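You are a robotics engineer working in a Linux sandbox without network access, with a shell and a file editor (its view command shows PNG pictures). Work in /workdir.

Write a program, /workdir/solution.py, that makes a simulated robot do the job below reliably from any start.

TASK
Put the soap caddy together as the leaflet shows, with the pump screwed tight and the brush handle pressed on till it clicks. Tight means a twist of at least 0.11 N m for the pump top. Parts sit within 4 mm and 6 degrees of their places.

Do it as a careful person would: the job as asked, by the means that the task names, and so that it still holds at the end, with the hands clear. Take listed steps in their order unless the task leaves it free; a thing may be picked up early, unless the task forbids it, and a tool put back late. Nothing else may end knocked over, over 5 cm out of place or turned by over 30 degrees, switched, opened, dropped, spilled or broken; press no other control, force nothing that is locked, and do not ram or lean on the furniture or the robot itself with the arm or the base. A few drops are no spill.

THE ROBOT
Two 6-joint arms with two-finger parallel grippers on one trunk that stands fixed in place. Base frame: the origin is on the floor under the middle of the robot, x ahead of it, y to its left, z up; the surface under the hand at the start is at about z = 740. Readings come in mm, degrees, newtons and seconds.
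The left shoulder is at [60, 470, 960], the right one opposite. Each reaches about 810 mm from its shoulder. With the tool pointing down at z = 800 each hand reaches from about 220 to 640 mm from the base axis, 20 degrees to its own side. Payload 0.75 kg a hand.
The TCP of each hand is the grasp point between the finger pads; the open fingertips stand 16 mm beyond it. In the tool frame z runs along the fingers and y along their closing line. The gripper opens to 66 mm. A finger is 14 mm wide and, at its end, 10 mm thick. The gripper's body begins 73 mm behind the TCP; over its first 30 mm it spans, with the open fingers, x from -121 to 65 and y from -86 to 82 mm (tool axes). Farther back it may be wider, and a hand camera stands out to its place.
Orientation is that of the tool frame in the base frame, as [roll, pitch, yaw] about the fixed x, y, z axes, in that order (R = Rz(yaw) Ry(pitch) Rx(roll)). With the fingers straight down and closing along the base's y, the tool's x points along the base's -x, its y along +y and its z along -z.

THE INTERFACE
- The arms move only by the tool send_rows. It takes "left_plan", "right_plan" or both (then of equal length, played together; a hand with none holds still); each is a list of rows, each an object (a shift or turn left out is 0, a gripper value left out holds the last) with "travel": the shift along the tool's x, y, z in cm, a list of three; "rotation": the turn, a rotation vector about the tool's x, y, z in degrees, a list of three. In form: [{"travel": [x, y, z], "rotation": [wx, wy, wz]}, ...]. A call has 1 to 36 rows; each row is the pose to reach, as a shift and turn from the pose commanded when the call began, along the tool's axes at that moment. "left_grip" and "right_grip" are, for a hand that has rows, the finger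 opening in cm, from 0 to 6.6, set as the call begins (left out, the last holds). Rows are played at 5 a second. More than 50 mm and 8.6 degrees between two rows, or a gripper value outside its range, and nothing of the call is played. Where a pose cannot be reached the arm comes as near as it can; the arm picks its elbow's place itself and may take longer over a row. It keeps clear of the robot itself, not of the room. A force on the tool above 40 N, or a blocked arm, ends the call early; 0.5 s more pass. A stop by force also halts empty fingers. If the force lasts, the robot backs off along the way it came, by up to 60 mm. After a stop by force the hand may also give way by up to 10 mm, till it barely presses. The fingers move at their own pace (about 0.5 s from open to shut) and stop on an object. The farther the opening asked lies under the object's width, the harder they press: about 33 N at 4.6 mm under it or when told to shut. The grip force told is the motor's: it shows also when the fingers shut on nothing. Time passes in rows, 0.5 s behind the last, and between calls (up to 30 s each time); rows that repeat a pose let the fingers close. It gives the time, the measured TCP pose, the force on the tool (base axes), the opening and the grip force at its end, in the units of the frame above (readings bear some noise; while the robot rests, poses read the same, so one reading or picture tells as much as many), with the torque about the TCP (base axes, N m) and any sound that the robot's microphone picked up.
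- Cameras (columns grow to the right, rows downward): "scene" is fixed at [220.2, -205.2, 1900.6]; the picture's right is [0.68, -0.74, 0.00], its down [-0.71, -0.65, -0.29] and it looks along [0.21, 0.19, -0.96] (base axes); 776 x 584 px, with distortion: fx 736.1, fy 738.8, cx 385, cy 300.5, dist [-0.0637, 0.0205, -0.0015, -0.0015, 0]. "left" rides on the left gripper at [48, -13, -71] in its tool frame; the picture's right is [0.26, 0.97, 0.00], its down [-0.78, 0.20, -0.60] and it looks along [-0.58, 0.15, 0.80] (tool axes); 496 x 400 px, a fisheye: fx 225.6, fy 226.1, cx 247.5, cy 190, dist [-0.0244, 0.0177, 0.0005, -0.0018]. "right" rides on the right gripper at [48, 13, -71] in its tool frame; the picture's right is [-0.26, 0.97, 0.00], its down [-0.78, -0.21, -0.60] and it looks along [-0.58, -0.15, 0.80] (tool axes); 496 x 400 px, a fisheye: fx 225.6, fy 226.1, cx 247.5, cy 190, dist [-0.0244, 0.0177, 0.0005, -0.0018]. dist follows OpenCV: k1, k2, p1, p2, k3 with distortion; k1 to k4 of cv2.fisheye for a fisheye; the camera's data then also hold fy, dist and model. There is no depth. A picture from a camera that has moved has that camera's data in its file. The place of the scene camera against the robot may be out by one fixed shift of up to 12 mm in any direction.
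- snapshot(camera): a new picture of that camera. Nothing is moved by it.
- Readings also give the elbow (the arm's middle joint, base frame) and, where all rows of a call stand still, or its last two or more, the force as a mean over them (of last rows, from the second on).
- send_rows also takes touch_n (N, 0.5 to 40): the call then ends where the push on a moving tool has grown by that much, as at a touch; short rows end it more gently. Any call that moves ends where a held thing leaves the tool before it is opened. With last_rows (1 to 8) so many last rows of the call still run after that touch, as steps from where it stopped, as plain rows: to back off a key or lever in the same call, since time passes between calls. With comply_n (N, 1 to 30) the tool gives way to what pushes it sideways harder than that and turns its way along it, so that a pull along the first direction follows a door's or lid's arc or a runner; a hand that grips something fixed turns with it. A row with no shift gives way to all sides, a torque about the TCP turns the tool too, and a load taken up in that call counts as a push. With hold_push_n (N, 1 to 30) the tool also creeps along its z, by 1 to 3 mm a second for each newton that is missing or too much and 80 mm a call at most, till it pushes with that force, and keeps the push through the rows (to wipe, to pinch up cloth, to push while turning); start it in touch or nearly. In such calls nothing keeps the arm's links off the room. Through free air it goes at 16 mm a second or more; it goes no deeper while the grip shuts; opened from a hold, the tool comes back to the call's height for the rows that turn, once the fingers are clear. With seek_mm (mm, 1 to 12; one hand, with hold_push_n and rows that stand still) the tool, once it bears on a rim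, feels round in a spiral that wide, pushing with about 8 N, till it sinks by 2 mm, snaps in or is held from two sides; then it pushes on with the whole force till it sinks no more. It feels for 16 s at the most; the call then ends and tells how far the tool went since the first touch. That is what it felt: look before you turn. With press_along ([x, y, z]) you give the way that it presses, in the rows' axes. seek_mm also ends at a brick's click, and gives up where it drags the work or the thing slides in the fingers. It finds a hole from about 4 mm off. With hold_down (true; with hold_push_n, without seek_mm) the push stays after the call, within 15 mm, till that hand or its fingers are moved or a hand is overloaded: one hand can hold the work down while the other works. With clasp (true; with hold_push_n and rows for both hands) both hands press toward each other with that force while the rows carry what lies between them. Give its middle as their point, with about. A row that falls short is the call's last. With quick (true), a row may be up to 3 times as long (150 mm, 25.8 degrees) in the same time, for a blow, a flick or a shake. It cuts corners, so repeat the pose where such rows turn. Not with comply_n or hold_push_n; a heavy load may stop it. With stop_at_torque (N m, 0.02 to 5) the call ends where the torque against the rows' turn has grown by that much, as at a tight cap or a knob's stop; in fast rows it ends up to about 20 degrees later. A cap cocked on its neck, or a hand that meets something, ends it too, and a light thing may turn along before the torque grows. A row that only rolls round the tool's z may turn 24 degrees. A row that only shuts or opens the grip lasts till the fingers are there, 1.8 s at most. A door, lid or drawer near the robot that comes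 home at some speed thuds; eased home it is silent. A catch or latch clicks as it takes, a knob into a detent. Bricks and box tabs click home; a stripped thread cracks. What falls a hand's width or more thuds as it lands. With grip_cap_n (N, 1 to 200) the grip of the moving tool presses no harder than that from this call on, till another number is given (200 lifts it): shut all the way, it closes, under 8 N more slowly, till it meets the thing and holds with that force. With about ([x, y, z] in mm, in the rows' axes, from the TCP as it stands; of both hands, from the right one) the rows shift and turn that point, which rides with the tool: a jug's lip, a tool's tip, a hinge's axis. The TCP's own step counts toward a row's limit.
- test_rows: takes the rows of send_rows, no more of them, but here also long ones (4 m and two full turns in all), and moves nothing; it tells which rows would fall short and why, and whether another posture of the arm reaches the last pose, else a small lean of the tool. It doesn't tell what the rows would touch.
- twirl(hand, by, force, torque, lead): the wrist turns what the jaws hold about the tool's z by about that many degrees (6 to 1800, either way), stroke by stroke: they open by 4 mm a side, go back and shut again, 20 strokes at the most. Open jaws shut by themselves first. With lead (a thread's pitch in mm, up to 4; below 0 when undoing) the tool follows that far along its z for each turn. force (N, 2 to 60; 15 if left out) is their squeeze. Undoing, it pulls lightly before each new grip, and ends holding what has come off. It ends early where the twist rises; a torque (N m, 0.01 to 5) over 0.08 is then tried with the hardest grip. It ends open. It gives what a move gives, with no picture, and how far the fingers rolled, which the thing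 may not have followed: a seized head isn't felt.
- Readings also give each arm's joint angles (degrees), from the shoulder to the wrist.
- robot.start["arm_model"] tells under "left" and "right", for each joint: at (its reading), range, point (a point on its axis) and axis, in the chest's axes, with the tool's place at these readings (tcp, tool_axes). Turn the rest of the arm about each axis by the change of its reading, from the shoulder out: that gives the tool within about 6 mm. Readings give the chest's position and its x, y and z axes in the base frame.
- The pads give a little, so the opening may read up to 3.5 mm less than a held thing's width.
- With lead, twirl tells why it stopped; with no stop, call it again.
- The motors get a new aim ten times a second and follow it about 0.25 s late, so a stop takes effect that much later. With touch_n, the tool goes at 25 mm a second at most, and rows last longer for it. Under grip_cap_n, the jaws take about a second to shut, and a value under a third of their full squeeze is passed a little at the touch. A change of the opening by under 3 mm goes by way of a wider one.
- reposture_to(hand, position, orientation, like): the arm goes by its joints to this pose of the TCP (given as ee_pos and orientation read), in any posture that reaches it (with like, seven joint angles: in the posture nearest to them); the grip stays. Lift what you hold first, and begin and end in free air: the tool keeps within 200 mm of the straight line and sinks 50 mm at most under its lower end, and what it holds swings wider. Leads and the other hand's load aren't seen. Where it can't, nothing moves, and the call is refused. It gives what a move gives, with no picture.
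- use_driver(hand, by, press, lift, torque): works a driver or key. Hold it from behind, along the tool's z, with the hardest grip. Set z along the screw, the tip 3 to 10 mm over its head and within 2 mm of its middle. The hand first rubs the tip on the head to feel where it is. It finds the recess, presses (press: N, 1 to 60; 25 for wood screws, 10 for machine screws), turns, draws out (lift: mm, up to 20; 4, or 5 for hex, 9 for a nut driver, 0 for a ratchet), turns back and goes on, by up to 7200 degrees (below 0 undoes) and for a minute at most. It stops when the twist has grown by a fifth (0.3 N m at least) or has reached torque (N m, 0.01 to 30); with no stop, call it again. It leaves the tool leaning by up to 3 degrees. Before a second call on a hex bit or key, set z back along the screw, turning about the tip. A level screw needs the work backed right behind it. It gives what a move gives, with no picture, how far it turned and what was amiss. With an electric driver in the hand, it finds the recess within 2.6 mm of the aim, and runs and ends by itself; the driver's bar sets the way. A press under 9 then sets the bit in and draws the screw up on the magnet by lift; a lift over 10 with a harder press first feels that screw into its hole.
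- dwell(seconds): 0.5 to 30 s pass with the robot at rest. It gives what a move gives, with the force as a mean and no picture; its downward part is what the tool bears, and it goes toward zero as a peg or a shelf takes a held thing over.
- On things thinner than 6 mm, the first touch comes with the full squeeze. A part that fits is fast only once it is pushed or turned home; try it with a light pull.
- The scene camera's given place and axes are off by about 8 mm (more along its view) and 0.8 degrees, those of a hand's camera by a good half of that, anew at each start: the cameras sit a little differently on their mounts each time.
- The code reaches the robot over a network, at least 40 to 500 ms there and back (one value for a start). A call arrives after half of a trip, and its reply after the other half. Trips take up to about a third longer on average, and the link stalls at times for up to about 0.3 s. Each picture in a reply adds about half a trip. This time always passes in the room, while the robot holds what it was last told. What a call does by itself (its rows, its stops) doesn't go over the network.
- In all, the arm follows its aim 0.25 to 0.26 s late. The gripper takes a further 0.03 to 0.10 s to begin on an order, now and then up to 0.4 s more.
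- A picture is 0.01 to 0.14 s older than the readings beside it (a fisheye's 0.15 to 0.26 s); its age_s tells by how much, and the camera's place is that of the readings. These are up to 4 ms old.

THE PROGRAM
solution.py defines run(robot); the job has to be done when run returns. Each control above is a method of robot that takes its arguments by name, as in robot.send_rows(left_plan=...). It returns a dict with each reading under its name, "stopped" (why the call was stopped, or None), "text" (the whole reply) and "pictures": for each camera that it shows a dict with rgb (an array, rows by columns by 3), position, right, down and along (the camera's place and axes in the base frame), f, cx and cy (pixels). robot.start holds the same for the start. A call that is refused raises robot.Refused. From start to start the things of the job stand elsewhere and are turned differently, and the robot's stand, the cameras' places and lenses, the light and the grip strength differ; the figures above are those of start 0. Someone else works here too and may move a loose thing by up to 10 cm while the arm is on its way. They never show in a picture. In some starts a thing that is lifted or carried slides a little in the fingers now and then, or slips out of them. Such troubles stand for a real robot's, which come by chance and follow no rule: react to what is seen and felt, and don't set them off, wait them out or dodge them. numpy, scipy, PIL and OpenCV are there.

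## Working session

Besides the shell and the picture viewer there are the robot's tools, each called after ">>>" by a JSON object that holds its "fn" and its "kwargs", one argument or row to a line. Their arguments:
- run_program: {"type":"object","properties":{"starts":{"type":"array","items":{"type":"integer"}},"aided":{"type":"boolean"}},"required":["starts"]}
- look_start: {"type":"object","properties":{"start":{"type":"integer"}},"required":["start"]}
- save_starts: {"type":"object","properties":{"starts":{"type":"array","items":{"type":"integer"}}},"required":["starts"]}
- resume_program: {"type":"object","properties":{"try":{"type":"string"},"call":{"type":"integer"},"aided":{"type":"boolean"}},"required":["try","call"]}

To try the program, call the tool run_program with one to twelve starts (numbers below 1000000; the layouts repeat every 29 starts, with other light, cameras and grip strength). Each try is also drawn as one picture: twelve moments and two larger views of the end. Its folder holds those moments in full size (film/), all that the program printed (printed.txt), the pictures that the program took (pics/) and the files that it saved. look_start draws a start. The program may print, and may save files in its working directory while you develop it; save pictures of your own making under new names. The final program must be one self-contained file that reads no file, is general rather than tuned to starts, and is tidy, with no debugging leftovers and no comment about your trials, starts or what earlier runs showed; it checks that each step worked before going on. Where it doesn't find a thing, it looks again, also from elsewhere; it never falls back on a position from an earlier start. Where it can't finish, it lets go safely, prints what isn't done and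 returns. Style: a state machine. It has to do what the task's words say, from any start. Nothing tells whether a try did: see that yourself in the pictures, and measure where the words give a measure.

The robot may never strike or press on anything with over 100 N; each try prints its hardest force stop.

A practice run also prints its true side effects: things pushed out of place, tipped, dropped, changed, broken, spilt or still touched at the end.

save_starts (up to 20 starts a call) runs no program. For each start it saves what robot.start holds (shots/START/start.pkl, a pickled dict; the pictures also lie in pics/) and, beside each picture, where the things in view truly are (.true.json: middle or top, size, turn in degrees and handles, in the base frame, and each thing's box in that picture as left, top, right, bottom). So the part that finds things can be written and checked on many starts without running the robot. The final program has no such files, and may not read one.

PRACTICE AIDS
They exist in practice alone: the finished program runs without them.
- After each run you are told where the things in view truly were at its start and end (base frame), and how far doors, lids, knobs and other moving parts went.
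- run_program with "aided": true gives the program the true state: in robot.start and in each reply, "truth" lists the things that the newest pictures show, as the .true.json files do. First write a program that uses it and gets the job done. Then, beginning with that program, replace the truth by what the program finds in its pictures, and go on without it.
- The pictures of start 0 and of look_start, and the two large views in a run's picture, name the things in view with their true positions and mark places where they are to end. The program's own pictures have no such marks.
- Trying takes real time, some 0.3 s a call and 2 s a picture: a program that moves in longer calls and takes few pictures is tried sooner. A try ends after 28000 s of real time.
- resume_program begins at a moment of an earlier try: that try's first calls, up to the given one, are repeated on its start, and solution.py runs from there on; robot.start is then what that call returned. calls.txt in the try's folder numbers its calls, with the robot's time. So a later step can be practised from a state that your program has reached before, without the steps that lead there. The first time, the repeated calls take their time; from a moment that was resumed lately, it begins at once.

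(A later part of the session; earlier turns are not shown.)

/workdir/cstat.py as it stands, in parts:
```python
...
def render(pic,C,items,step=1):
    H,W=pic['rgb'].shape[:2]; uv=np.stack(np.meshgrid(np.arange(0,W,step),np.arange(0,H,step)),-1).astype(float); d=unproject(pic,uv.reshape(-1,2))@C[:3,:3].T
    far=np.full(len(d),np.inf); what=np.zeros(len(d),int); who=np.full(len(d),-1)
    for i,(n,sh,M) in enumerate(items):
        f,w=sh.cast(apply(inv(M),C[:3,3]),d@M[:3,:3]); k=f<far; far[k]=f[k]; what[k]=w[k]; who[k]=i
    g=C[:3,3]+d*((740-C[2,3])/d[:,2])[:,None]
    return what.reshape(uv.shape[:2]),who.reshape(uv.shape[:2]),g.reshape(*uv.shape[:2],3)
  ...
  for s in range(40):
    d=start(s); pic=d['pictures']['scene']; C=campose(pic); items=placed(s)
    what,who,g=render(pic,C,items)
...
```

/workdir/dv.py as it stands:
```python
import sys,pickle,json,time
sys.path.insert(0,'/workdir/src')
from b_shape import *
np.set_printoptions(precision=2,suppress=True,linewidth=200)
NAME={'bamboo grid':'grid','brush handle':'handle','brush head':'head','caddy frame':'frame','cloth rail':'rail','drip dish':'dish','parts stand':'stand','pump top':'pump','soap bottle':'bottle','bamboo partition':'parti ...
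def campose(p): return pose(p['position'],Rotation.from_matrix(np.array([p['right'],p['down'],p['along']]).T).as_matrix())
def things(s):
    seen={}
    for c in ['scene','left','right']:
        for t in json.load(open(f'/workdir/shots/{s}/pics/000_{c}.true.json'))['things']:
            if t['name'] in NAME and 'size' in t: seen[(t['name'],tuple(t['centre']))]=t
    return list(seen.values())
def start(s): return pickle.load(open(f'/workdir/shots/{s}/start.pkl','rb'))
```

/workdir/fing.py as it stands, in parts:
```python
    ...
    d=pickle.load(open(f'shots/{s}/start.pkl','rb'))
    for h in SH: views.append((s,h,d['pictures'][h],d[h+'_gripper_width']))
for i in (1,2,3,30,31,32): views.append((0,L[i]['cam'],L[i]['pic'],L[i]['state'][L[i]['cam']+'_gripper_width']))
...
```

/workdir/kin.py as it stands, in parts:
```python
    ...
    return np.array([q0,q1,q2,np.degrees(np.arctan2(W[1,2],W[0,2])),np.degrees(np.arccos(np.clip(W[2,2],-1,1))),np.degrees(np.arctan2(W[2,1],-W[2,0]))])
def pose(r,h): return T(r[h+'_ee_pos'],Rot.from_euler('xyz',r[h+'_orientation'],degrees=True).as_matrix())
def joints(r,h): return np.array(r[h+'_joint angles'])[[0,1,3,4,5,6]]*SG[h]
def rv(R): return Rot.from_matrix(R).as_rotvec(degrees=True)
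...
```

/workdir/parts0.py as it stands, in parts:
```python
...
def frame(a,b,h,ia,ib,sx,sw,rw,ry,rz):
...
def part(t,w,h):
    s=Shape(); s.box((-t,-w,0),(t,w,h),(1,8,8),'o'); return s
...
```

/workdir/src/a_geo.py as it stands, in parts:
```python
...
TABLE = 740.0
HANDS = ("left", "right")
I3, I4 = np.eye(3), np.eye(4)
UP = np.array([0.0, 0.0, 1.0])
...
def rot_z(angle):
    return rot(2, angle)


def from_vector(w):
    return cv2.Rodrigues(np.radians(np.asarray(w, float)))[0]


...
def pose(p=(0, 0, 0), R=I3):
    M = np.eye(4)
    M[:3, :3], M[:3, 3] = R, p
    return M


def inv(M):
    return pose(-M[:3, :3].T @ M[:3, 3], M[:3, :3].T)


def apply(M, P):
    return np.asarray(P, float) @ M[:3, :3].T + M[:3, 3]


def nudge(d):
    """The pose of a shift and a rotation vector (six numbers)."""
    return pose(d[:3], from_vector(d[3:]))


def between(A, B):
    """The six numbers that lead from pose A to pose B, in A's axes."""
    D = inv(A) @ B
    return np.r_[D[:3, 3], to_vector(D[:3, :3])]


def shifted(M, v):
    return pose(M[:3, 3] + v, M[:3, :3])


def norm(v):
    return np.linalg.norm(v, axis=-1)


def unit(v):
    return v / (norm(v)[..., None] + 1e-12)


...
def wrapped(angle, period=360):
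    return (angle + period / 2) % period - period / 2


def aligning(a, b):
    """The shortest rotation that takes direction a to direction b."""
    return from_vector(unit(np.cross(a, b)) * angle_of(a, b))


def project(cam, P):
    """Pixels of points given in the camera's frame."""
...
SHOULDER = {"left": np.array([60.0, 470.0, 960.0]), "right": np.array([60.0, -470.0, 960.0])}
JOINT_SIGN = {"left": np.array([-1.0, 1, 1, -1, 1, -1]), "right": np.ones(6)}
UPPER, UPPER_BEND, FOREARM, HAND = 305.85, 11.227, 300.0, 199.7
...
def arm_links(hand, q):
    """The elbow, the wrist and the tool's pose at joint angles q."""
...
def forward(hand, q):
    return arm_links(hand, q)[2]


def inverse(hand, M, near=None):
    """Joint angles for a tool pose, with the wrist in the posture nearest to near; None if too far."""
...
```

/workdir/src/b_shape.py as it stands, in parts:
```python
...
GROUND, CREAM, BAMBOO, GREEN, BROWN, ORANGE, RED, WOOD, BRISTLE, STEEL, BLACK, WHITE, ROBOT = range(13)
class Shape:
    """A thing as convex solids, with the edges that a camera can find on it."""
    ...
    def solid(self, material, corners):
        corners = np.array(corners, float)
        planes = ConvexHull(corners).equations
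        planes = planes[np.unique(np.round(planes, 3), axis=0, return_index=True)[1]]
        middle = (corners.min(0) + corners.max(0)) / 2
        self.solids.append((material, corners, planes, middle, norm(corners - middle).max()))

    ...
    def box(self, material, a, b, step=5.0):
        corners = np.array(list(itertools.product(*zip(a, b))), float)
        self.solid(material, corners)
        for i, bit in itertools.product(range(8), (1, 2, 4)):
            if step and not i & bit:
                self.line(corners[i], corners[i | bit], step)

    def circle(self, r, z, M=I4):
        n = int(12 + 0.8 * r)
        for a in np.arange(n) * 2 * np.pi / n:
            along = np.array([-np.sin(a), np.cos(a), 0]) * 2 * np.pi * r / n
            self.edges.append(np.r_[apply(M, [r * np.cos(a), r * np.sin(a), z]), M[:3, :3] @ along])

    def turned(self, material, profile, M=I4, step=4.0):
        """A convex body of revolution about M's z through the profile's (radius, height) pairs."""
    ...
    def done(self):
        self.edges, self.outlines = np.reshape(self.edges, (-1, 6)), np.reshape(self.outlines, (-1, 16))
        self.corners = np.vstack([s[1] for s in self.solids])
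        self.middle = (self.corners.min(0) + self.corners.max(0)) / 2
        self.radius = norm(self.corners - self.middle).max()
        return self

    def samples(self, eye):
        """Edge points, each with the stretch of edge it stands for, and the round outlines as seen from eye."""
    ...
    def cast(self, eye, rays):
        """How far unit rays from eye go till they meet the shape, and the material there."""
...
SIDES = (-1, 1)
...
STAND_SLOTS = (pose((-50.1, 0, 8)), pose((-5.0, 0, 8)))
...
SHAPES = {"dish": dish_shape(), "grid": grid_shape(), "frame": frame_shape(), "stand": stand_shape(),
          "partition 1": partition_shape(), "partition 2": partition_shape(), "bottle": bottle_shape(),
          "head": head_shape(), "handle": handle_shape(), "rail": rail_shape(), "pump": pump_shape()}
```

View /workdir/v/a.png

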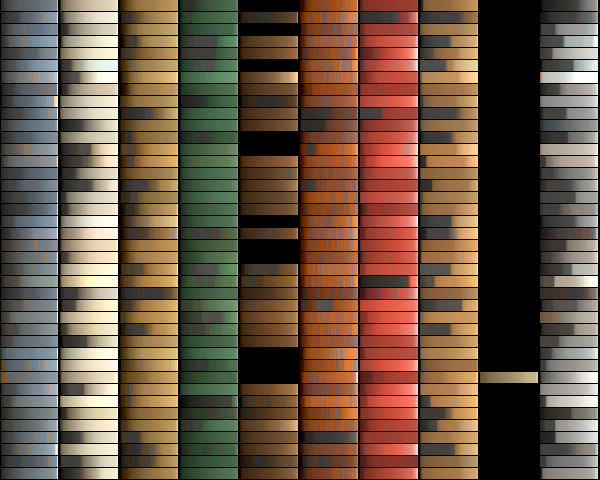

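```bash
cd /workdir; python - <<'E'
from dv import *
from cstat import render
print([s for s in range(40) if not any(t['name']=='parts stand' for t in things(s))])
for s in range(40):
    if not any(t['name']=='parts stand' for t in things(s)):
        print(s,[(t['name'],t.get('centre')) for t in json.load(open(f'shots/{s}/pics/000_scene.true.json'))['things'] if 'stand' in t['name'] or 'partition' in t['name']]); break
Cs,W,DIM,K=pickle.load(open('ba4.pkl','rb')); L=pickle.load(open('runs/005_start0/log.pkl','rb'))['log']
pix={k:[] for k in range(13)}
for i,C in Cs.items():
    if i in(28,): continue
    items=[(n,SHAPES[n],W[n]) for n in SHAPES if n in W and (n!='frame' or i>=18)]+[('p',SHAPES['partition 1'],W['stand']@m) for m in STAND_SLOTS]
    what,who,g=render(L[i]['pic'],C,items,2); rgb=L[i]['pic']['rgb'][::2,::2]
    ref=np.median([l['pic']['rgb'][::2,::2].max(2) for l in L[7:] if l['cam']==L[i]['cam']],0)
    fing=np.percentile([l['pic']['rgb'][::2,::2].max(2) for l in L[7:] if l['cam']==L[i]['cam']],80,axis=0)<95
    what[(what==0)&~((g[...,0]>300)&(g[...,0]<600)&(np.abs(g[...,1])<250))]=99; what[cv2.dilate(fing.astype(np.uint8),np.ones((5,5)))>0]=99
    what[cv2.erode(fing.astype(np.uint8),np.ones((5,5)))*(rgb.max(2)>3)>0]=12
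    for k in range(13): pix[k].append(rgb[cv2.erode((what==k).astype(np.uint8),np.ones((2,2) if k in(9,11) else (3,3)))>0])
pix={k:np.vstack(v) for k,v in pix.items()}; pickle.dump(pix,open('cpix.pkl','wb'))
names='GROUND CREAM BAMBOO GREEN BROWN ORANGE RED WOOD BRISTLE STEEL BLACK WHITE ROBOT'.split()
def feat(p): L=np.log(p.astype(float)+8); return np.c_[L[:,0]-L[:,1],L[:,1]-L[:,2],L.max(1)]
out=pickle.load(open('cstat.pkl','rb'))
im=np.full((500,1500,3),255,np.uint8)
for k in range(13):
    f=feat(pix[k]); print(names[k],len(f),*np.percentile(f,[5,50,95],axis=0).T)
    for j,p in enumerate((pix[k],np.vstack([out[s][k] for s in out]) if k<10 else pix[k][:0])):
        if not len(p): continue
        p=p[np.random.randint(len(p),size=1500)]; f=feat(p)
        for a,c in zip(f,p):
            cv2.circle(im,(int(j*500+160+a[0]*250),int(420-a[1]*250)),1,tuple(int(v) for v in c[::-1]),-1)
            if j==0 and abs(a[0])<.2 and a[1]<.4: cv2.circle(im,(int(1200+(a[0]+a[1])*450),int(490-(a[2]-2.5)*150)),1,tuple(int(v) for v in c[::-1]*.9),-1)
cv2.imwrite('v/a.png',im)
E
```

```text
[0, 2, 5, 11, 12, 18, 20, 21, 29, 30, 31]
0 [('bamboo partition', [611.0, -156.0, 785.0]), ('bamboo partition', [599.0, -200.0, 785.0])]
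GROUND 194300 [-0.11 -0.05  0.01] [-0.05 -0.03  0.04] [4.41 4.83 5.13]
CREAM 70446 [0.01 0.07 0.14] [0.03 0.15 0.22] [4.86 5.46 5.57]
BAMBOO 40131 [0.17 0.27 0.44] [0.31 0.52 0.97] [4.08 5.16 5.46]
GREEN 24101 [-0.41 -0.34 -0.25] [0.29 0.36 0.43] [3.91 4.62 4.95]
BROWN 16700 [0.33 0.41 0.49] [0.37 0.51 0.64] [4.23 4.74 5.16]
ORANGE 7101 [0.47 0.66 0.84] [0.24 0.68 1.29] [4.45 5.11 5.41]
RED 4334 [0.8  0.94 1.03] [0.17 0.25 0.31] [4.41 4.96 5.27]
WOOD 7070 [0.24 0.32 0.39] [0.31 0.45 0.51] [4.86 5.21 5.42]
BRISTLE 528 [0.11 0.13 0.2 ] [0.27 0.33 0.53] [4.31 4.83 5.21]
STEEL 3713 [-0.01  0.03  0.13] [0.01 0.05 0.14] [4.7  5.18 5.54]
BLACK 1697 [-0.03  0.04  0.12] [-0.02  0.05  0.12] [2.4  3.93 4.33]
WHITE 403 [0.02 0.04 0.08] [0.06 0.08 0.11] [5.   5.28 5.46]
ROBOT 251286 [0.01 0.07 0.16] [0.03 0.1  0.17] [3.33 3.81 4.26]
```

View /workdir/v/a.png

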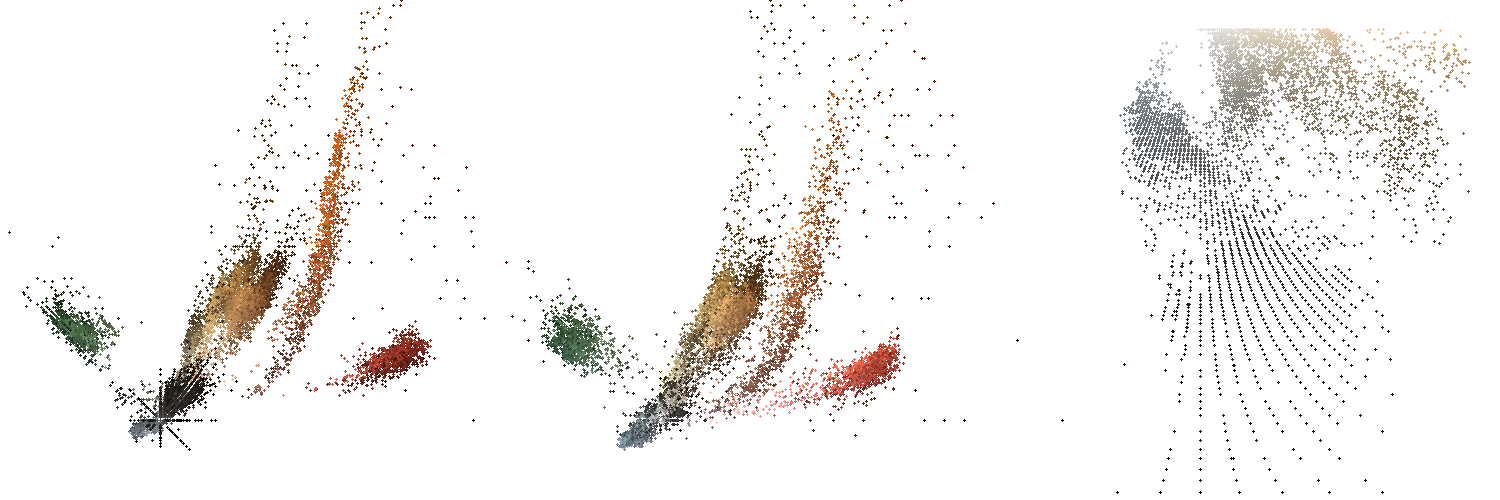

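```bash
cd /workdir/src; cat > c_hand.py <<'E'
from b_shape import *
FINGER = np.array([(9.2, -0.7, 15), (2, -1.5, 14), (9.2, 2, 15), (2, 2, 14), (-17, 4, -55), (19, 5, -36), (19, 18, -33),
                   (26, 7, -52), (26, 23, -53), (-17, 23, -55), (26, 7, -73), (26, 23, -73), (-17, 23, -73), (-17, 4, -73)])


def hand_shape(opening):
    """The gripper in its tool frame."""
    s = Shape()
    for u in SIDES:
        s.solid(ROBOT, (FINGER + [0, opening / 2, 0]) * [1, u, 1])
    s.box(ROBOT, (-40, -60, -105), (35, 60, -74), 0)
    s.box(ROBOT, (-121, -25, -140), (-40, 25, -74), 0)
    s.box(ROBOT, (-30, -30, -HAND), (30, 30, -105), 0)
    return s.done()


def link_shape():
    s = Shape()
    s.turned(ROBOT, [(38, -20), (38, 320)], step=0)
    return s.done()


LINK = link_shape()

E
cat > d_view.py <<'E'
from c_hand import *
# ---------------------------------------------------------------- pictures

# hue, its spread, then the ranges of saturation and of brightness against the mat's
COLOURS = {BAMBOO: (38, 9, 0.25, 1.1, 0.3, 9), GREEN: (125, 30, 0.17, 1.1, 0.12, 9), BROWN: (28, 8, 0.42, 1.1, 0.25, 1.7),
           ORANGE: (20, 7, 0.48, 1.1, 0.3, 9), RED: (4, 8, 0.35, 1.1, 0.3, 9), WOOD: (31, 8, 0.3, 0.8, 0.5, 9),
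           BRISTLE: (42, 14, 0.2, 0.8, 0.3, 9)}
MAT = np.array([112.0, 121.0, 127.0])


def ramp(v, edge, width):
    return np.clip(0.5 + (v - edge) / width, 0, 1)


def likeness(rgb):
    """How well each pixel of a balanced picture suits each material, from 0 to 1."""
    hue, saturation, value = cv2.split(cv2.cvtColor(rgb, cv2.COLOR_RGB2HSV))
    value = value / MAT.max()
    warmth = np.log((rgb[..., 0] + 8) / (rgb[..., 2] + 8))
    like = {m: ramp(-np.abs(wrapped(hue - h)), -1.4 * dh, dh) * ramp(saturation, s0, 0.12) * ramp(-saturation, -s1, 0.12)
            * ramp(value, v0, 0.15) * ramp(-value, -v1, 0.4) for m, (h, dh, s0, s1, v0, v1) in COLOURS.items()}
    pale = ramp(-saturation, -0.3, 0.12)
    like[CREAM] = pale * np.maximum(ramp(warmth, 0.04, 0.1) * ramp(value, 0.8, 0.4), ramp(value, 1.75, 0.3))
    like[WHITE] = pale * np.maximum(ramp(warmth, 0.0, 0.1) * ramp(value, 1.1, 0.3), ramp(value, 1.6, 0.3))
    like[STEEL] = pale * np.maximum(ramp(warmth, -0.03, 0.08) * ramp(value, 0.5, 0.3), ramp(value, 1.45, 0.3))
    like[BLACK] = like[ROBOT] = ramp(-value, -0.62, 0.25) * ramp(-saturation * value, -0.14, 0.08)
    like[GROUND] = 0 * value
    return np.stack([like[m] for m in range(len(like))], -1).astype(np.float32)


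def sampled(image, uv):
    uv = uv.astype(np.float32)
    return cv2.remap(image, uv[..., 0], uv[..., 1], cv2.INTER_LINEAR, borderMode=cv2.BORDER_REPLICATE)


def in_sight(cam, P, margin=4):
    """Pixels of points in the camera's frame, and which of them the picture covers."""
    uv = project(cam, P)
    height, width = cam["rgb"].shape[:2]
    seen = (P[..., 2] > 0.3 * norm(P)) & (uv > margin).all(-1) & (uv < [width - 1 - margin, height - 1 - margin]).all(-1)
    if cam["model"] == "fisheye":
        seen &= norm(uv - [cam["cx"], cam["cy"]]) < width / 2 - 2 - margin
    return uv, seen


def cast_all(things, eye, rays):
    """How far rays from eye go among things (pairs of shape and pose), and the material that they meet."""
    far, what = np.full(len(rays), np.inf), np.zeros(len(rays), int)
    for shape, M in things:
        v = apply(M, shape.middle) - eye
        k = np.flatnonzero((v @ v - np.maximum(rays @ v, 0) ** 2 < shape.radius**2))
        if len(k):
            f, w = shape.cast(apply(inv(M), eye), rays[k] @ M[:3, :3])
            nearer = f < far[k]
            far[k[nearer]], what[k[nearer]] = f[nearer], w[nearer]
    return far, what


class Edges:
    """The visible edge points of a shape in a picture, each with the picture's edges nearby that might be it."""

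    def __init__(self, view, shape, M, things, reach):
        """M is the shape's pose and things are all that can hide it, in the camera's frame."""
        points, stretches = shape.samples(inv(M)[:3, 3])
        lever, P, along = points - shape.middle, apply(M, points), stretches @ M[:3, :3].T
        uv, seen = in_sight(view.cam, P)
        seen[seen] = cast_all(things, np.zeros(3), unit(P[seen]))[0] > norm(P[seen]) - 1.5
        lever, P, along, uv = lever[seen], P[seen], along[seen], uv[seen]
        rate = np.stack([project(view.cam, P + 0.01 * e) - uv for e in I3], -1) / 0.01
        tangent = np.einsum("nij,nj->ni", rate, along)
        normal = unit(tangent)[:, ::-1] * [-1, 1]
        across = np.einsum("ni,nij->nj", normal, rate)
        pixel = across / norm(across)[:, None] ** 2
        sides = [cast_all(things, np.zeros(3), unit(P + u * 1.5 * pixel)) for u in SIDES]
        keep = norm(tangent) > 0.5
        for far, what in sides:
            keep &= (far > norm(P) - 12) | ((what != ROBOT) & (far > norm(P) - 40))
        push = (across @ M[:3, :3])[keep]
        self.rates = np.c_[push, np.radians(np.cross(lever[keep], push))]
        self.uv, self.normal = uv[keep], normal[keep]
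        self.length = np.minimum(norm(tangent[keep]), 12.0)
        self.noise = np.hypot(0.3, 0.12 * norm(push))
        self.count = len(self.uv)
        if self.count:
            self._find(view, [what[keep] for _, what in sides], reach)

    def _find(self, view, materials, reach):
        d = np.arange(-2 * int(reach) - 6, 2 * int(reach) + 7) / 2
        line = self.uv[:, None] + d[None, :, None] * self.normal[:, None]
        side = (self.normal[:, ::-1] * [-1, 1])[:, None]
        strip = sum(sampled(view.rgb, line + o * side) for o in (-1, 0, 1)) / 3
        step = norm(strip[:, 2:] - strip[:, :-2]) / (strip[:, 1:-1].max(2) + 50)
        before, here, after = step[:, 2:-4], step[:, 3:-3], step[:, 4:-2]
        offset = d[4:-4] + 0.25 * (before - after) / np.minimum(before - 2 * here + after, -1e-6)
        score = ((here > before) & (here >= after)) * here**2 / (here**2 + 0.055**2)
        col, row = np.moveaxis(np.clip(np.rint(line).astype(int), 0, np.array(view.rgb.shape[1::-1]) - 1), -1, 0)
        a, b = (m[:, None] for m in materials)
        low, high = (row[:, :-8], col[:, :-8]), (row[:, 8:], col[:, 8:])
        suits_a = np.where(a == GROUND, 1 - 0.6 * view.like[(*low, b)], view.like[(*low, a)])
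        suits_b = np.where(b == GROUND, 1 - 0.6 * view.like[(*high, a)], view.like[(*high, b)])
        score = score * np.where(a == b, 0.1 + 0.7 * np.maximum(suits_a, suits_b), (0.2 + 0.8 * suits_a) * (0.2 + 0.8 * suits_b))
        best = np.argsort(-score, axis=1)[:, :5]
        self.score = np.take_along_axis(score, best, 1)
        self.offset = np.where(self.score > 0, np.take_along_axis(offset, best, 1), 99)

    def support(self, moves, blur):
        """For each move of the shape (six numbers), how well each candidate edge is met."""
        miss = self.offset - (moves @ self.rates.T)[..., None]
        return self.score * np.exp(-0.5 * (miss / np.hypot(blur, self.noise)[:, None]) ** 2)

    def worth(self, moves, blur):
        return np.log(1 + self.support(moves, blur).max(-1) / 0.15) @ self.length / 12

    def settle(self, moves, mean, spread, blurs):
        """Slides each move onto the edges under a prior; gives the moves and the information in the edges."""
        prior = np.linalg.inv(spread)
        for blur in blurs:
            met = self.support(moves, blur)
            sharp = met**2
            aim = (sharp * self.offset).sum(-1) / (sharp.sum(-1) + 1e-12)
            weight = met.max(-1) / (met.max(-1) + 0.15) * self.length / 12 / (self.noise**2 + 0.25 * blur**2)
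            information = np.einsum("kn,ni,nj->kij", weight, self.rates, self.rates)
            moves = np.linalg.solve(information + prior, ((weight * aim) @ self.rates + prior @ mean)[..., None])[..., 0]
        return moves, information


class View:
    """One picture with its colours balanced on the mat."""

    def __init__(self, camera, cam, eye, gain):
        self.camera, self.cam = camera, cam
        ground = np.stack(np.meshgrid(np.arange(270.0, 620, 6), np.arange(-290.0, 300, 6), [TABLE]), -1).reshape(-1, 3)
        uv, seen = in_sight(cam, apply(inv(eye), ground))
        rgb = cam["rgb"][uv[seen, 1].astype(int), uv[seen, 0].astype(int)] + 1.0
        tint = rgb / rgb.mean(1, keepdims=True) * gain / gain.mean() - MAT / MAT.mean()
        mat = (norm(tint) < 0.1) & (rgb.mean(1) > 55) & (rgb.mean(1) < 200)
        if mat.sum() > 200:
            cool = tint[:, 0] - tint[:, 2]
            mat &= cool < np.percentile(cool[mat], 25) + 0.06
            gain = MAT / np.median(rgb[mat], axis=0)
        self.gain = gain
        self.rgb = cam["rgb"].astype(np.float32)
        self.like = likeness(cv2.GaussianBlur(self.rgb * gain.astype(np.float32), (0, 0), 0.6))

    def search(self, eye, group, blockers, poses, radius, cell=2.0):
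        """Slides each of the poses over the table within radius, matching the colours of the group's silhouette.

        The group is a list of shapes with their poses against its first. Gives (score, pose) for each pose.
        """
        main = group[0][0]
        centre = apply(poses[0], main.middle)
        half = int((main.radius * 1.25 + 22) / cell)
        span = np.arange(-half - int(radius / cell), half + int(radius / cell) + 1) * cell
        plane = centre + np.stack(np.meshgrid(span, span, [0.0]), -1)[:, :, 0]
        uv, seen = in_sight(self.cam, apply(inv(eye), plane), 1)
        rays = plane[::3, ::3] - eye[:3, 3]
        free = cast_all(blockers, eye[:3, 3], unit(rays).reshape(-1, 3))[0].reshape(rays.shape[:2]) > norm(rays)
        seen &= np.kron(free, np.ones((3, 3), bool))[:len(span), :len(span)]
        materials = {s[0] for shape, _ in group for s in shape.solids}
        evidence = {m: (2 * sampled(np.ascontiguousarray(self.like[..., m]), uv) - 1) * seen for m in materials}
        found = []
        for M in poses:
            labels = np.zeros((2 * half + 1, 2 * half + 1), np.uint8)
            solids = [(s[0], apply(M @ place, s[1]) - eye[:3, 3]) for shape, place in group for s in shape.solids]
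            for material, v in sorted(solids, key=lambda s: -norm(s[1].mean(0))):
                flat = eye[:2, 3] + v[:, :2] * (centre[2] - eye[2, 3]) / np.minimum(v[:, 2:], -20) - centre[:2]
                cv2.fillConvexPoly(labels, cv2.convexHull(np.rint((flat / cell + half) * 16).astype(np.int32)), material, shift=4)
            score, total = 0, 1e-6
            for m in materials:
                inside = (labels == m).astype(np.float32)
                band = cv2.dilate(inside, np.ones((9, 9))) * (labels == 0)
                weight = np.sqrt(inside.sum())
                template = weight * (inside / (inside.sum() + 1) - band / (band.sum() + 1))
                score, total = score + cv2.matchTemplate(evidence[m], template, cv2.TM_CCORR), total + 2 * weight
            _, best, _, at = cv2.minMaxLoc(score / total)
            found.append((best, shifted(M, [*((np.array(at) - len(score) // 2) * cell), 0])))
        return sorted(found, key=lambda f: -f[0])

E
cat > e_world.py <<'E'
from d_view import *
# ---------------------------------------------------------------- the estimate of the world

MOUNT = {"left": pose((48.0, -12.7, -70.0), from_vector((-31.15, -23.96, 72.45))),
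         "right": pose((48.0, 12.8, -70.5), from_vector((-25.68, -33.37, 100.82)))}
JOINT_ERROR = np.array([1.5, 1.0, 1.2, 3.0, 2.0, 3.0])
JOINT_PLAY = np.array([0.2, 0.2, 0.25, 0.35, 0.35, 0.35])
PICTURE_ERROR = np.diag([0.08, 0.08, 0.08, 0.05, 0.05, 0.05]) ** 2


class World:
    """A Kalman filter over the errors of both arms, of the cameras' mounts and of the parts' poses.

    Each part's pose is kept against its holder: the table (None), a hand or another part.
    """

    def __init__(self, scene):
        keys = ["scene"] + [(hand, k) for hand in HANDS for k in ("joints", "play", "mount")] + list(SHAPES)
        self.block = {key: np.arange(6 * i, 6 * i + 6) for i, key in enumerate(keys)}
        self.x, self.P = np.zeros(6 * len(keys)), np.zeros((6 * len(keys), 6 * len(keys)))
        self.scene = pose(scene["position"], Rotation.from_matrix(np.array([scene[k] for k in ("right", "down", "along")]).T).as_matrix())
        self.forget("scene", [8, 8, 12, 0.7, 0.7, 0.7])
        for hand in HANDS:
            self.forget((hand, "joints"), JOINT_ERROR)
            self.forget((hand, "play"), JOINT_PLAY)
            self.forget((hand, "mount"), [3.5, 3.5, 4.5, 0.4, 0.4, 0.4])
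        self.base, self.holder, self.q, self.hands = {}, {}, {}, {}
        self.gain = {camera: np.ones(3) for camera in ("scene", *HANDS)}
        self.random = np.random.default_rng(0)

    # -- bookkeeping

    def forget(self, key, sigma):
        k = self.block[key]
        self.x[k], self.P[k], self.P[:, k] = 0, 0, 0
        self.P[k, k] = np.square(sigma)

    def loosen(self, key, sigma):
        self.P[self.block[key], self.block[key]] += np.square(sigma)

    def put(self, name, M, holder, sigma):
        """Sets a part's pose (given in the base frame); sigma is its doubt along and about the holder's axes."""
        self.base[name], self.holder[name] = M if holder is None else inv(self.where(holder)) @ M, holder
        self.forget(name, sigma)

    def read(self, hand, q, opening):
        """Takes an arm's readings; the play in its joints is known the less the farther they have moved."""
        if hand in self.q:
            moved = np.abs(q - self.q[hand])
            keep = np.exp(-(moved + 0.2 * moved.max()) / 40)
            k = self.block[hand, "play"]
            self.x[k] *= keep
            self.P[k] *= keep[:, None]
            self.P[:, k] *= keep
            self.loosen((hand, "play"), JOINT_PLAY * np.sqrt(1 - keep**2))
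        self.q[hand], self.hands[hand] = q, hand_shape(opening)

    def joint_error(self, hand, x=None):
        x = self.x if x is None else x
        return x[self.block[hand, "joints"]] + x[self.block[hand, "play"]]

    def where(self, name, x=None):
        """The pose of a part or of a hand's tool."""
        x = self.x if x is None else x
        if name in HANDS:
            return forward(name, self.q[name] + self.joint_error(name, x))
        d, M, middle = x[self.block[name]], self.base[name], SHAPES[name].middle
        R = from_vector(d[3:]) @ M[:3, :3]
        M = pose(apply(M, middle) + d[:3] - R @ middle, R)
        return M if self.holder[name] is None else self.where(self.holder[name], x) @ M

    def mount(self, hand, x=None):
        d = (self.x if x is None else x)[self.block[hand, "mount"]]
        return pose(MOUNT[hand][:3, 3] + d[:3], from_vector(d[3:]) @ MOUNT[hand][:3, :3])

    def eye(self, camera, x=None):
        if camera == "scene":
            return self.scene @ nudge((self.x if x is None else x)[self.block["scene"]])
        return self.where(camera, x) @ self.mount(camera, x)

    def shape(self, name):
        return self.hands[name] if name in HANDS else SHAPES[name]

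    def riders(self, name):
        """All parts that move with this part or hand."""
        direct = [n for n in self.base if self.holder[n] == name]
        return direct + [n for d in direct for n in self.riders(d)]

    def things(self, x=None, without=()):
        """Shape and pose of all parts and of both arms."""
        things = [(self.shape(n), self.where(n, x)) for n in (*self.base, *HANDS) if n not in without]
        for hand in HANDS:
            elbow, wrist, _ = arm_links(hand, self.q[hand] + self.joint_error(hand, x))
            things += [(LINK, pose(a, aligning(UP, b - a))) for a, b in ((SHOULDER[hand], elbow), (elbow, wrist))]
        return things

    def causes(self, name):
        """The blocks of the state that a pose depends on."""
        if name is None:
            return []
        if name in HANDS:
            return [(name, "joints"), (name, "play")]
        return [name] + (self.causes(self.holder[name]) if name != "scene" else [])

    def linearised(self, function, keys, x):
        """A pose that depends on the state, and its rates of change in its own axes."""
        M, H = function(x), np.zeros((6, len(x)))
        back = inv(M)
        for i in np.concatenate([self.block[k] for k in set(keys)]):
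            y = x.copy()
            y[i] += 1e-3
            D = (back @ function(y) - I4) / 1e-3
            H[:, i] = np.r_[D[:3, 3], np.degrees([D[2, 1], D[0, 2], D[1, 0]])]
        return M, H

    def seen_from(self, camera, name, x):
        """The pose of a thing's middle in a camera's frame, linearised."""
        keys = self.causes(name) + self.causes(camera) + ([(camera, "mount")] if camera in HANDS else [])
        middle = pose(self.shape(name).middle)
        return self.linearised(lambda y: inv(self.eye(camera, y)) @ self.where(name, y) @ middle, keys, x)

    def doubt(self, name, point, other):
        """The covariance of a point of one thing, and of its turn, against another thing, in the first one's axes."""
        keys = self.causes(name) + self.causes(other)
        H = self.linearised(lambda y: inv(self.where(other, y)) @ self.where(name, y) @ pose(point), keys, self.x)[1]
        return H @ self.P @ H.T

    # -- looking

    def view(self, camera, cam):
        view = View(camera, cam, self.eye(camera), self.gain[camera])
        self.gain[camera] = view.gain
        return view

    def edges(self, view, name, x, reach):
        back = inv(self.eye(view.camera, x))
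        things = [(shape, back @ M) for shape, M in self.things(x)]
        return Edges(view, self.shape(name), back @ self.where(name, x), things, reach)

    def fit(self, view, name, guess=None):
        """Fits a thing's edges in a picture, from the estimate or from a guess at its pose.

        Gives the share of its edges that were met, their length in pixels, and the state and covariance that follow.
        """
        x = self.x
        M, H = self.seen_from(view.camera, name, x)
        cloud = H @ self.P @ H.T + PICTURE_ERROR
        if guess is not None:
            aim = inv(self.eye(view.camera)) @ guess @ pose(self.shape(name).middle)
            share = np.linalg.inv(cloud + np.diag([2.0, 2, 2, 3, 3, 3]) ** 2)
            x, cloud = x + self.P @ H.T @ share @ between(M, aim), cloud - cloud @ share @ cloud
        for turn in range(3):
            M, H = self.seen_from(view.camera, name, x)
            spread, mean = H @ self.P @ H.T + PICTURE_ERROR, H @ (self.x - x)
            moves, blurs, reach = np.zeros((1, 6)), (1.0, 0.7, 0.5, 0.4), 4
            if turn == 0:
                rates = self.edges(view, name, x, 1).rates
                if len(rates) < 8:
                    return 0.0, 0.0, self.x, self.P
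                wide = np.sqrt(np.percentile(np.einsum("ni,ij,nj->n", rates, cloud, rates), 80))
                reach = np.clip(3 * wide, 4, 30)
            edges = self.edges(view, name, x, reach)
            if edges.count < 8:
                return 0.0, 0.0, self.x, self.P
            if turn == 0 and wide > 0.6:
                blur = np.clip(wide / 3, 0.8, 3.5)
                moves = self.random.multivariate_normal(np.zeros(6), 1.3 * cloud, int(np.clip(150 * wide, 100, 1200)), method="eigh")
                moves = np.r_[moves[np.argsort(-edges.worth(moves, blur))[:15]], np.zeros((1, 6))]
                blurs = np.geomspace(blur, 0.5, 7)
            moves, information = edges.settle(moves, mean, spread, blurs)
            strain = np.einsum("ki,ij,kj->k", moves - mean, np.linalg.inv(spread), moves - mean)
            k = np.argmax(edges.worth(moves, 0.5) - strain / 2)
            x = self.x + self.P @ H.T @ np.linalg.solve(spread, moves[k] - mean)
        met = np.minimum(edges.support(moves[k], 0.6).max(-1) / 0.5, 1) @ edges.length
        information = information[k] / (1 + edges.length.sum() / 600)
        link = self.P @ H.T
        P = self.P - link @ np.linalg.solve(np.eye(6) + information @ spread, information) @ link.T
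        self.last = (edges, moves[k], strain[k])  # DEV
        return met / edges.length.sum(), edges.length.sum(), x, (P + P.T) / 2

    def search(self, view, name, poses, radius):
        """The poses, each moved over the table to where the colours of the part and its riders suit best."""
        group = [name] + self.riders(name)
        shapes = [(SHAPES[n], inv(self.where(name)) @ self.where(n)) for n in group]
        return view.search(self.eye(view.camera), shapes, self.things(without=group), poses, radius)

E
cd ..; cat >> dv.py <<'E'
from e_world import *
def read_q(r,h):
    q=np.array(r[h+'_joint angles'])[[0,1,3,4,5,6]]*JOINT_SIGN[h]
    p=inverse(h,pose(r[h+'_ee_pos'],Rotation.from_euler('xyz',r[h+'_orientation'],degrees=True).as_matrix()),q)
    return p if p is not None and np.abs(p-q).max()<.5 else q
def feed(w,r):
    for h in HANDS: w.read(h,read_q(r,h),r[h+'_gripper_width'])
def overlay(w,view,names,f=2,crop=None):
    im=cv2.resize(view.cam['rgb'][...,::-1],None,fx=f,fy=f,interpolation=cv2.INTER_CUBIC)
    for n in names:
        e=w.edges(view,n,w.x,3)
        if not e.count: continue
        ok=e.support(np.zeros(6),.6).max(-1)>.25
        for u,m,k in zip((e.uv+.5)*f-.5,e.normal,ok):
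            t=np.array([m[1],-m[0]])*1.5; cv2.line(im,tuple(np.round((u-t)*16).astype(int)),tuple(np.round((u+t)*16).astype(int)),(255,255,0) if k else (255,0,255),1,cv2.LINE_AA,4)
    if crop is not None: im=im[int(crop[1]*f):int(crop[3]*f),int(crop[0]*f):int(crop[2]*f)]
    return im
def tile(ims,nc,out='v/a.png'):
    H=max(i.shape[0] for i in ims); W=max(i.shape[1] for i in ims)
    ims=[cv2.copyMakeBorder(i,0,H-i.shape[0],0,W-i.shape[1],cv2.BORDER_CONSTANT) for i in ims]
    while len(ims)%nc: ims.append(ims[0]*0)
    cv2.imwrite('/workdir/'+out,np.vstack([np.hstack(ims[i:i+nc]) for i in range(0,len(ims),nc)]))
E
cat > t1.py <<'E'
from dv import *
Cs,W,DIM,K=pickle.load(open('ba4.pkl','rb')); D=pickle.load(open('runs/005_start0/log.pkl','rb')); L=D['log']
w=World(D['start']['pictures']['scene']); feed(w,D['start']); rng=np.random.default_rng(1)
for n in ['dish','grid','frame','stand','bottle','head','handle','rail','pump']:
    w.put(n,W[n],None,[2,2,.2,.2,.2,2] if n not in('rail','pump') else [2,2,1,3,3,3])
for i in (1,2): w.put(f'partition {i}',W['stand']@STAND_SLOTS[i-1],'stand',[.5,1,.2,.5,1.5,1])
ims=[]
for i in list(range(17,28))+list(range(7,17))+list(range(37,51)):
    l=L[i]; h=l['cam']; feed(w,l['state']); t=time.time(); v=w.view(h,l['pic']); s=''
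    e0=between(Cs[i],w.eye(h))
    order=sorted(w.base,key=lambda n:-w.edges(v,n,w.x,1).length.sum())
    for n in order:
        if n=='frame' and i<17: continue
        guess=None
        if i in(17,37) and n==order[0]:
            sc,guess=w.search(v,n,[w.where(n)@pose(R=rot_z(a)) for a in(-6,-3,0,3,6)],50)[0]; s+=f'search {sc:.2f} '
        qual,ln,x,P=w.fit(v,n,guess)
        if ln>60:
            s+=f'{n[:4]} {qual:.2f}/{w.last[2]:.0f} '
            if qual>.5: w.x,w.P=x,P
    e1=between(Cs[i],w.eye(h))
    print(i,f'{time.time()-t:.1f}s pre {norm(e0[:3]):.1f} {norm(e0[3:]):.2f} post {norm(e1[:3]):.1f} {norm(e1[3:]):.2f}',s)
    if i in(21,9,44,26): ims.append(overlay(w,v,list(w.base),1.6))
for h in HANDS: print(h,w.x[w.block[h,'joints']],w.x[w.block[h,'mount']],np.sqrt(np.diag(w.P))[w.block[h,'mount']])
tile(ims,2)
E
python t1.py
```

```text
17 0.7s pre 18.5 6.35 post 1.2 0.11 search 0.44 fram 0.96/8 rail 0.97/0 pump 0.66/0 
18 0.7s pre 2.9 0.44 post 1.8 0.25 fram 0.92/2 rail 0.99/2 grid 0.80/0 pump 0.68/0 
19 1.1s pre 6.6 0.51 post 1.8 0.26 fram 0.93/5 dish 0.77/2 pump 0.82/2 rail 1.00/1 grid 0.90/2 part 0.87/0 stan 0.68/1 part 0.86/0 
20 0.6s pre 3.3 0.17 post 1.2 0.11 fram 0.96/1 rail 0.96/1 pump 0.77/1 
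21 0.8s pre 1.3 0.36 post 1.5 0.23 fram 0.93/0 rail 0.92/0 pump 1.00/0 
22 0.9s pre 2.9 0.18 post 2.2 0.22 fram 0.92/1 rail 0.99/2 dish 0.82/1 grid 0.52/2 
23 0.7s pre 1.9 0.71 post 1.8 0.67 fram 0.97/1 rail 0.98/2 dish 0.69/1 grid 0.80/0 
24 0.5s pre 2.3 0.22 post 1.6 0.17 fram 0.91/1 rail 0.98/4 
25 0.7s pre 2.7 0.48 post 2.8 0.39 fram 0.95/4 rail 0.89/4 
26 0.9s pre 3.6 0.51 post 2.2 0.36 pump 0.82/5 grid 0.96/2 part 0.93/1 stan 0.71/2 part 0.89/1 head 0.74/1 hand 0.99/0 
27 0.8s pre 1.7 0.23 post 1.8 0.18 pump 0.86/1 fram 0.99/3 hand 1.00/1 stan 0.93/0 
7 1.2s pre 4.0 0.43 post 2.5 0.27 grid 0.74/2 dish 0.90/7 stan 0.83/0 bott 0.87/6 head 0.59/2 part 0.75/1 pump 0.95/1 part 0.07/2 
8 1.1s pre 3.8 0.25 post 3.1 0.32 dish 0.96/5 grid 0.74/3 rail 0.94/16 pump 0.86/2 hand 1.00/0 
9 1.3s pre 2.4 0.34 post 2.7 0.22 dish 0.89/2 grid 0.77/1 stan 0.82/1 bott 0.93/2 pump 0.89/1 part 0.72/1 head 0.48/0 part 0.77/1 
10 1.4s pre 2.7 0.34 post 2.6 0.26 dish 0.89/2 grid 0.79/0 stan 0.89/1 head 0.60/0 part 0.87/3 part 0.85/0 rail 0.79/4 pump 0.66/0 hand 1.00/0 
11 0.9s pre 3.0 0.31 post 2.8 0.30 dish 0.92/1 grid 0.72/1 rail 0.74/4 pump 0.85/2 
12 1.4s pre 1.9 0.25 post 2.6 0.14 dish 0.79/2 grid 0.75/2 stan 0.84/0 pump 0.72/3 bott 0.94/2 part 0.92/1 head 0.55/1 rail 0.88/0 part 0.77/0 hand 0.96/0 
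13 0.9s pre 3.7 0.20 post 3.1 0.26 dish 0.93/3 grid 0.62/3 bott 0.90/3 
14 1.0s pre 3.3 0.21 post 3.0 0.26 grid 0.69/3 dish 0.82/6 pump 0.81/6 head 0.92/3 rail 0.94/5 hand 0.99/0 
15 1.0s pre 2.6 0.33 post 2.9 0.24 grid 0.73/1 pump 0.86/1 dish 0.99/1 head 0.74/1 stan 0.75/1 hand 0.96/0 
16 0.8s pre 3.5 0.31 post 3.3 0.45 grid 0.67/2 dish 0.83/3 stan 0.89/2 part 0.94/1 part 0.99/0 hand 0.99/0 
37 0.9s pre 6.1 4.07 post 4.3 0.33 search 0.62 dish 0.87/4 stan 0.85/15 bott 0.89/37 part 0.90/2 part 0.87/2 head 0.90/1 
38 0.8s pre 5.0 0.33 post 4.0 0.19 dish 0.88/1 bott 0.72/6 stan 0.84/2 head 0.79/0 part 0.81/0 part 0.84/0 
39 1.6s pre 3.2 1.37 post 10.8 0.87 grid 0.71/5 dish 0.43/2 bott 0.28/7 fram 0.53/11 head 0.19/0 part 0.24/1 stan 0.30/2 part 0.33/3 pump 0.49/1 rail 0.22/0 hand 0.13/0 
40 1.4s pre 16.2 1.40 post 18.7 1.88 grid 0.71/2 dish 0.22/0 bott 0.25/1 stan 0.42/5 fram 0.25/2 head 0.12/0 part 0.24/0 rail 0.14/0 part 0.45/8 hand 0.12/0 
41 0.7s pre 2.8 0.45 post 3.8 0.20 stan 0.85/8 dish 0.80/3 head 0.94/1 grid 0.82/2 part 0.84/1 part 0.93/2 hand 0.03/0 
42 1.0s pre 11.2 0.91 post 7.9 0.62 grid 0.70/7 stan 0.41/11 dish 0.43/8 head 0.13/2 fram 0.79/7 pump 0.77/3 rail 0.08/0 hand 0.16/0 part 0.25/1 
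43 1.1s pre 13.8 0.80 post 10.3 1.73 dish 0.52/13 grid 0.64/20 head 0.22/3 stan 0.83/2 part 0.11/0 part 0.19/2 rail 0.46/5 bott 0.10/0 hand 0.16/0 fram 0.01/0 
44 0.8s pre 3.7 0.77 post 2.7 0.31 stan 0.89/10 part 0.98/1 part 0.91/2 head 0.97/3 
45 0.7s pre 7.8 0.45 post 3.8 0.36 stan 0.90/10 part 0.86/2 part 0.88/3 hand 0.97/1 
46 0.9s pre 6.9 1.03 post 3.7 0.27 stan 0.94/16 dish 0.82/5 head 0.94/1 part 0.97/3 part 0.95/8 pump 0.75/11 fram 0.57/1 grid 0.98/0 
47 0.9s pre 6.8 0.47 post 3.6 0.44 stan 0.92/5 part 0.88/4 part 0.94/3 grid 0.77/3 hand 0.90/1 
48 1.0s pre 5.0 0.12 post 3.2 0.28 stan 0.90/2 part 0.80/1 part 0.81/1 pump 0.92/2 hand 0.93/0 grid 1.00/1 
49 1.3s pre 3.2 0.46 post 2.9 0.38 grid 0.74/3 dish 0.91/18 rail 0.78/5 fram 0.70/5 
50 1.0s pre 3.5 0.38 post 2.6 0.21 grid 0.73/5 dish 0.94/17 rail 0.84/4 fram 0.78/3 pump 0.90/1 
left [ 2.13 -0.88  0.97 -5.81 -0.95  2.55] [-7.52  0.49  2.17  0.08 -0.13  0.06] [0.39 0.41 0.61 0.08 0.07 0.39]
right [ 0.11 -0.62  0.46 -0.46 -0.23 -3.67] [-1.53  1.55  6.46  0.21  0.04  0.02] [0.49 0.49 0.79 0.1  0.1  0.39]
```

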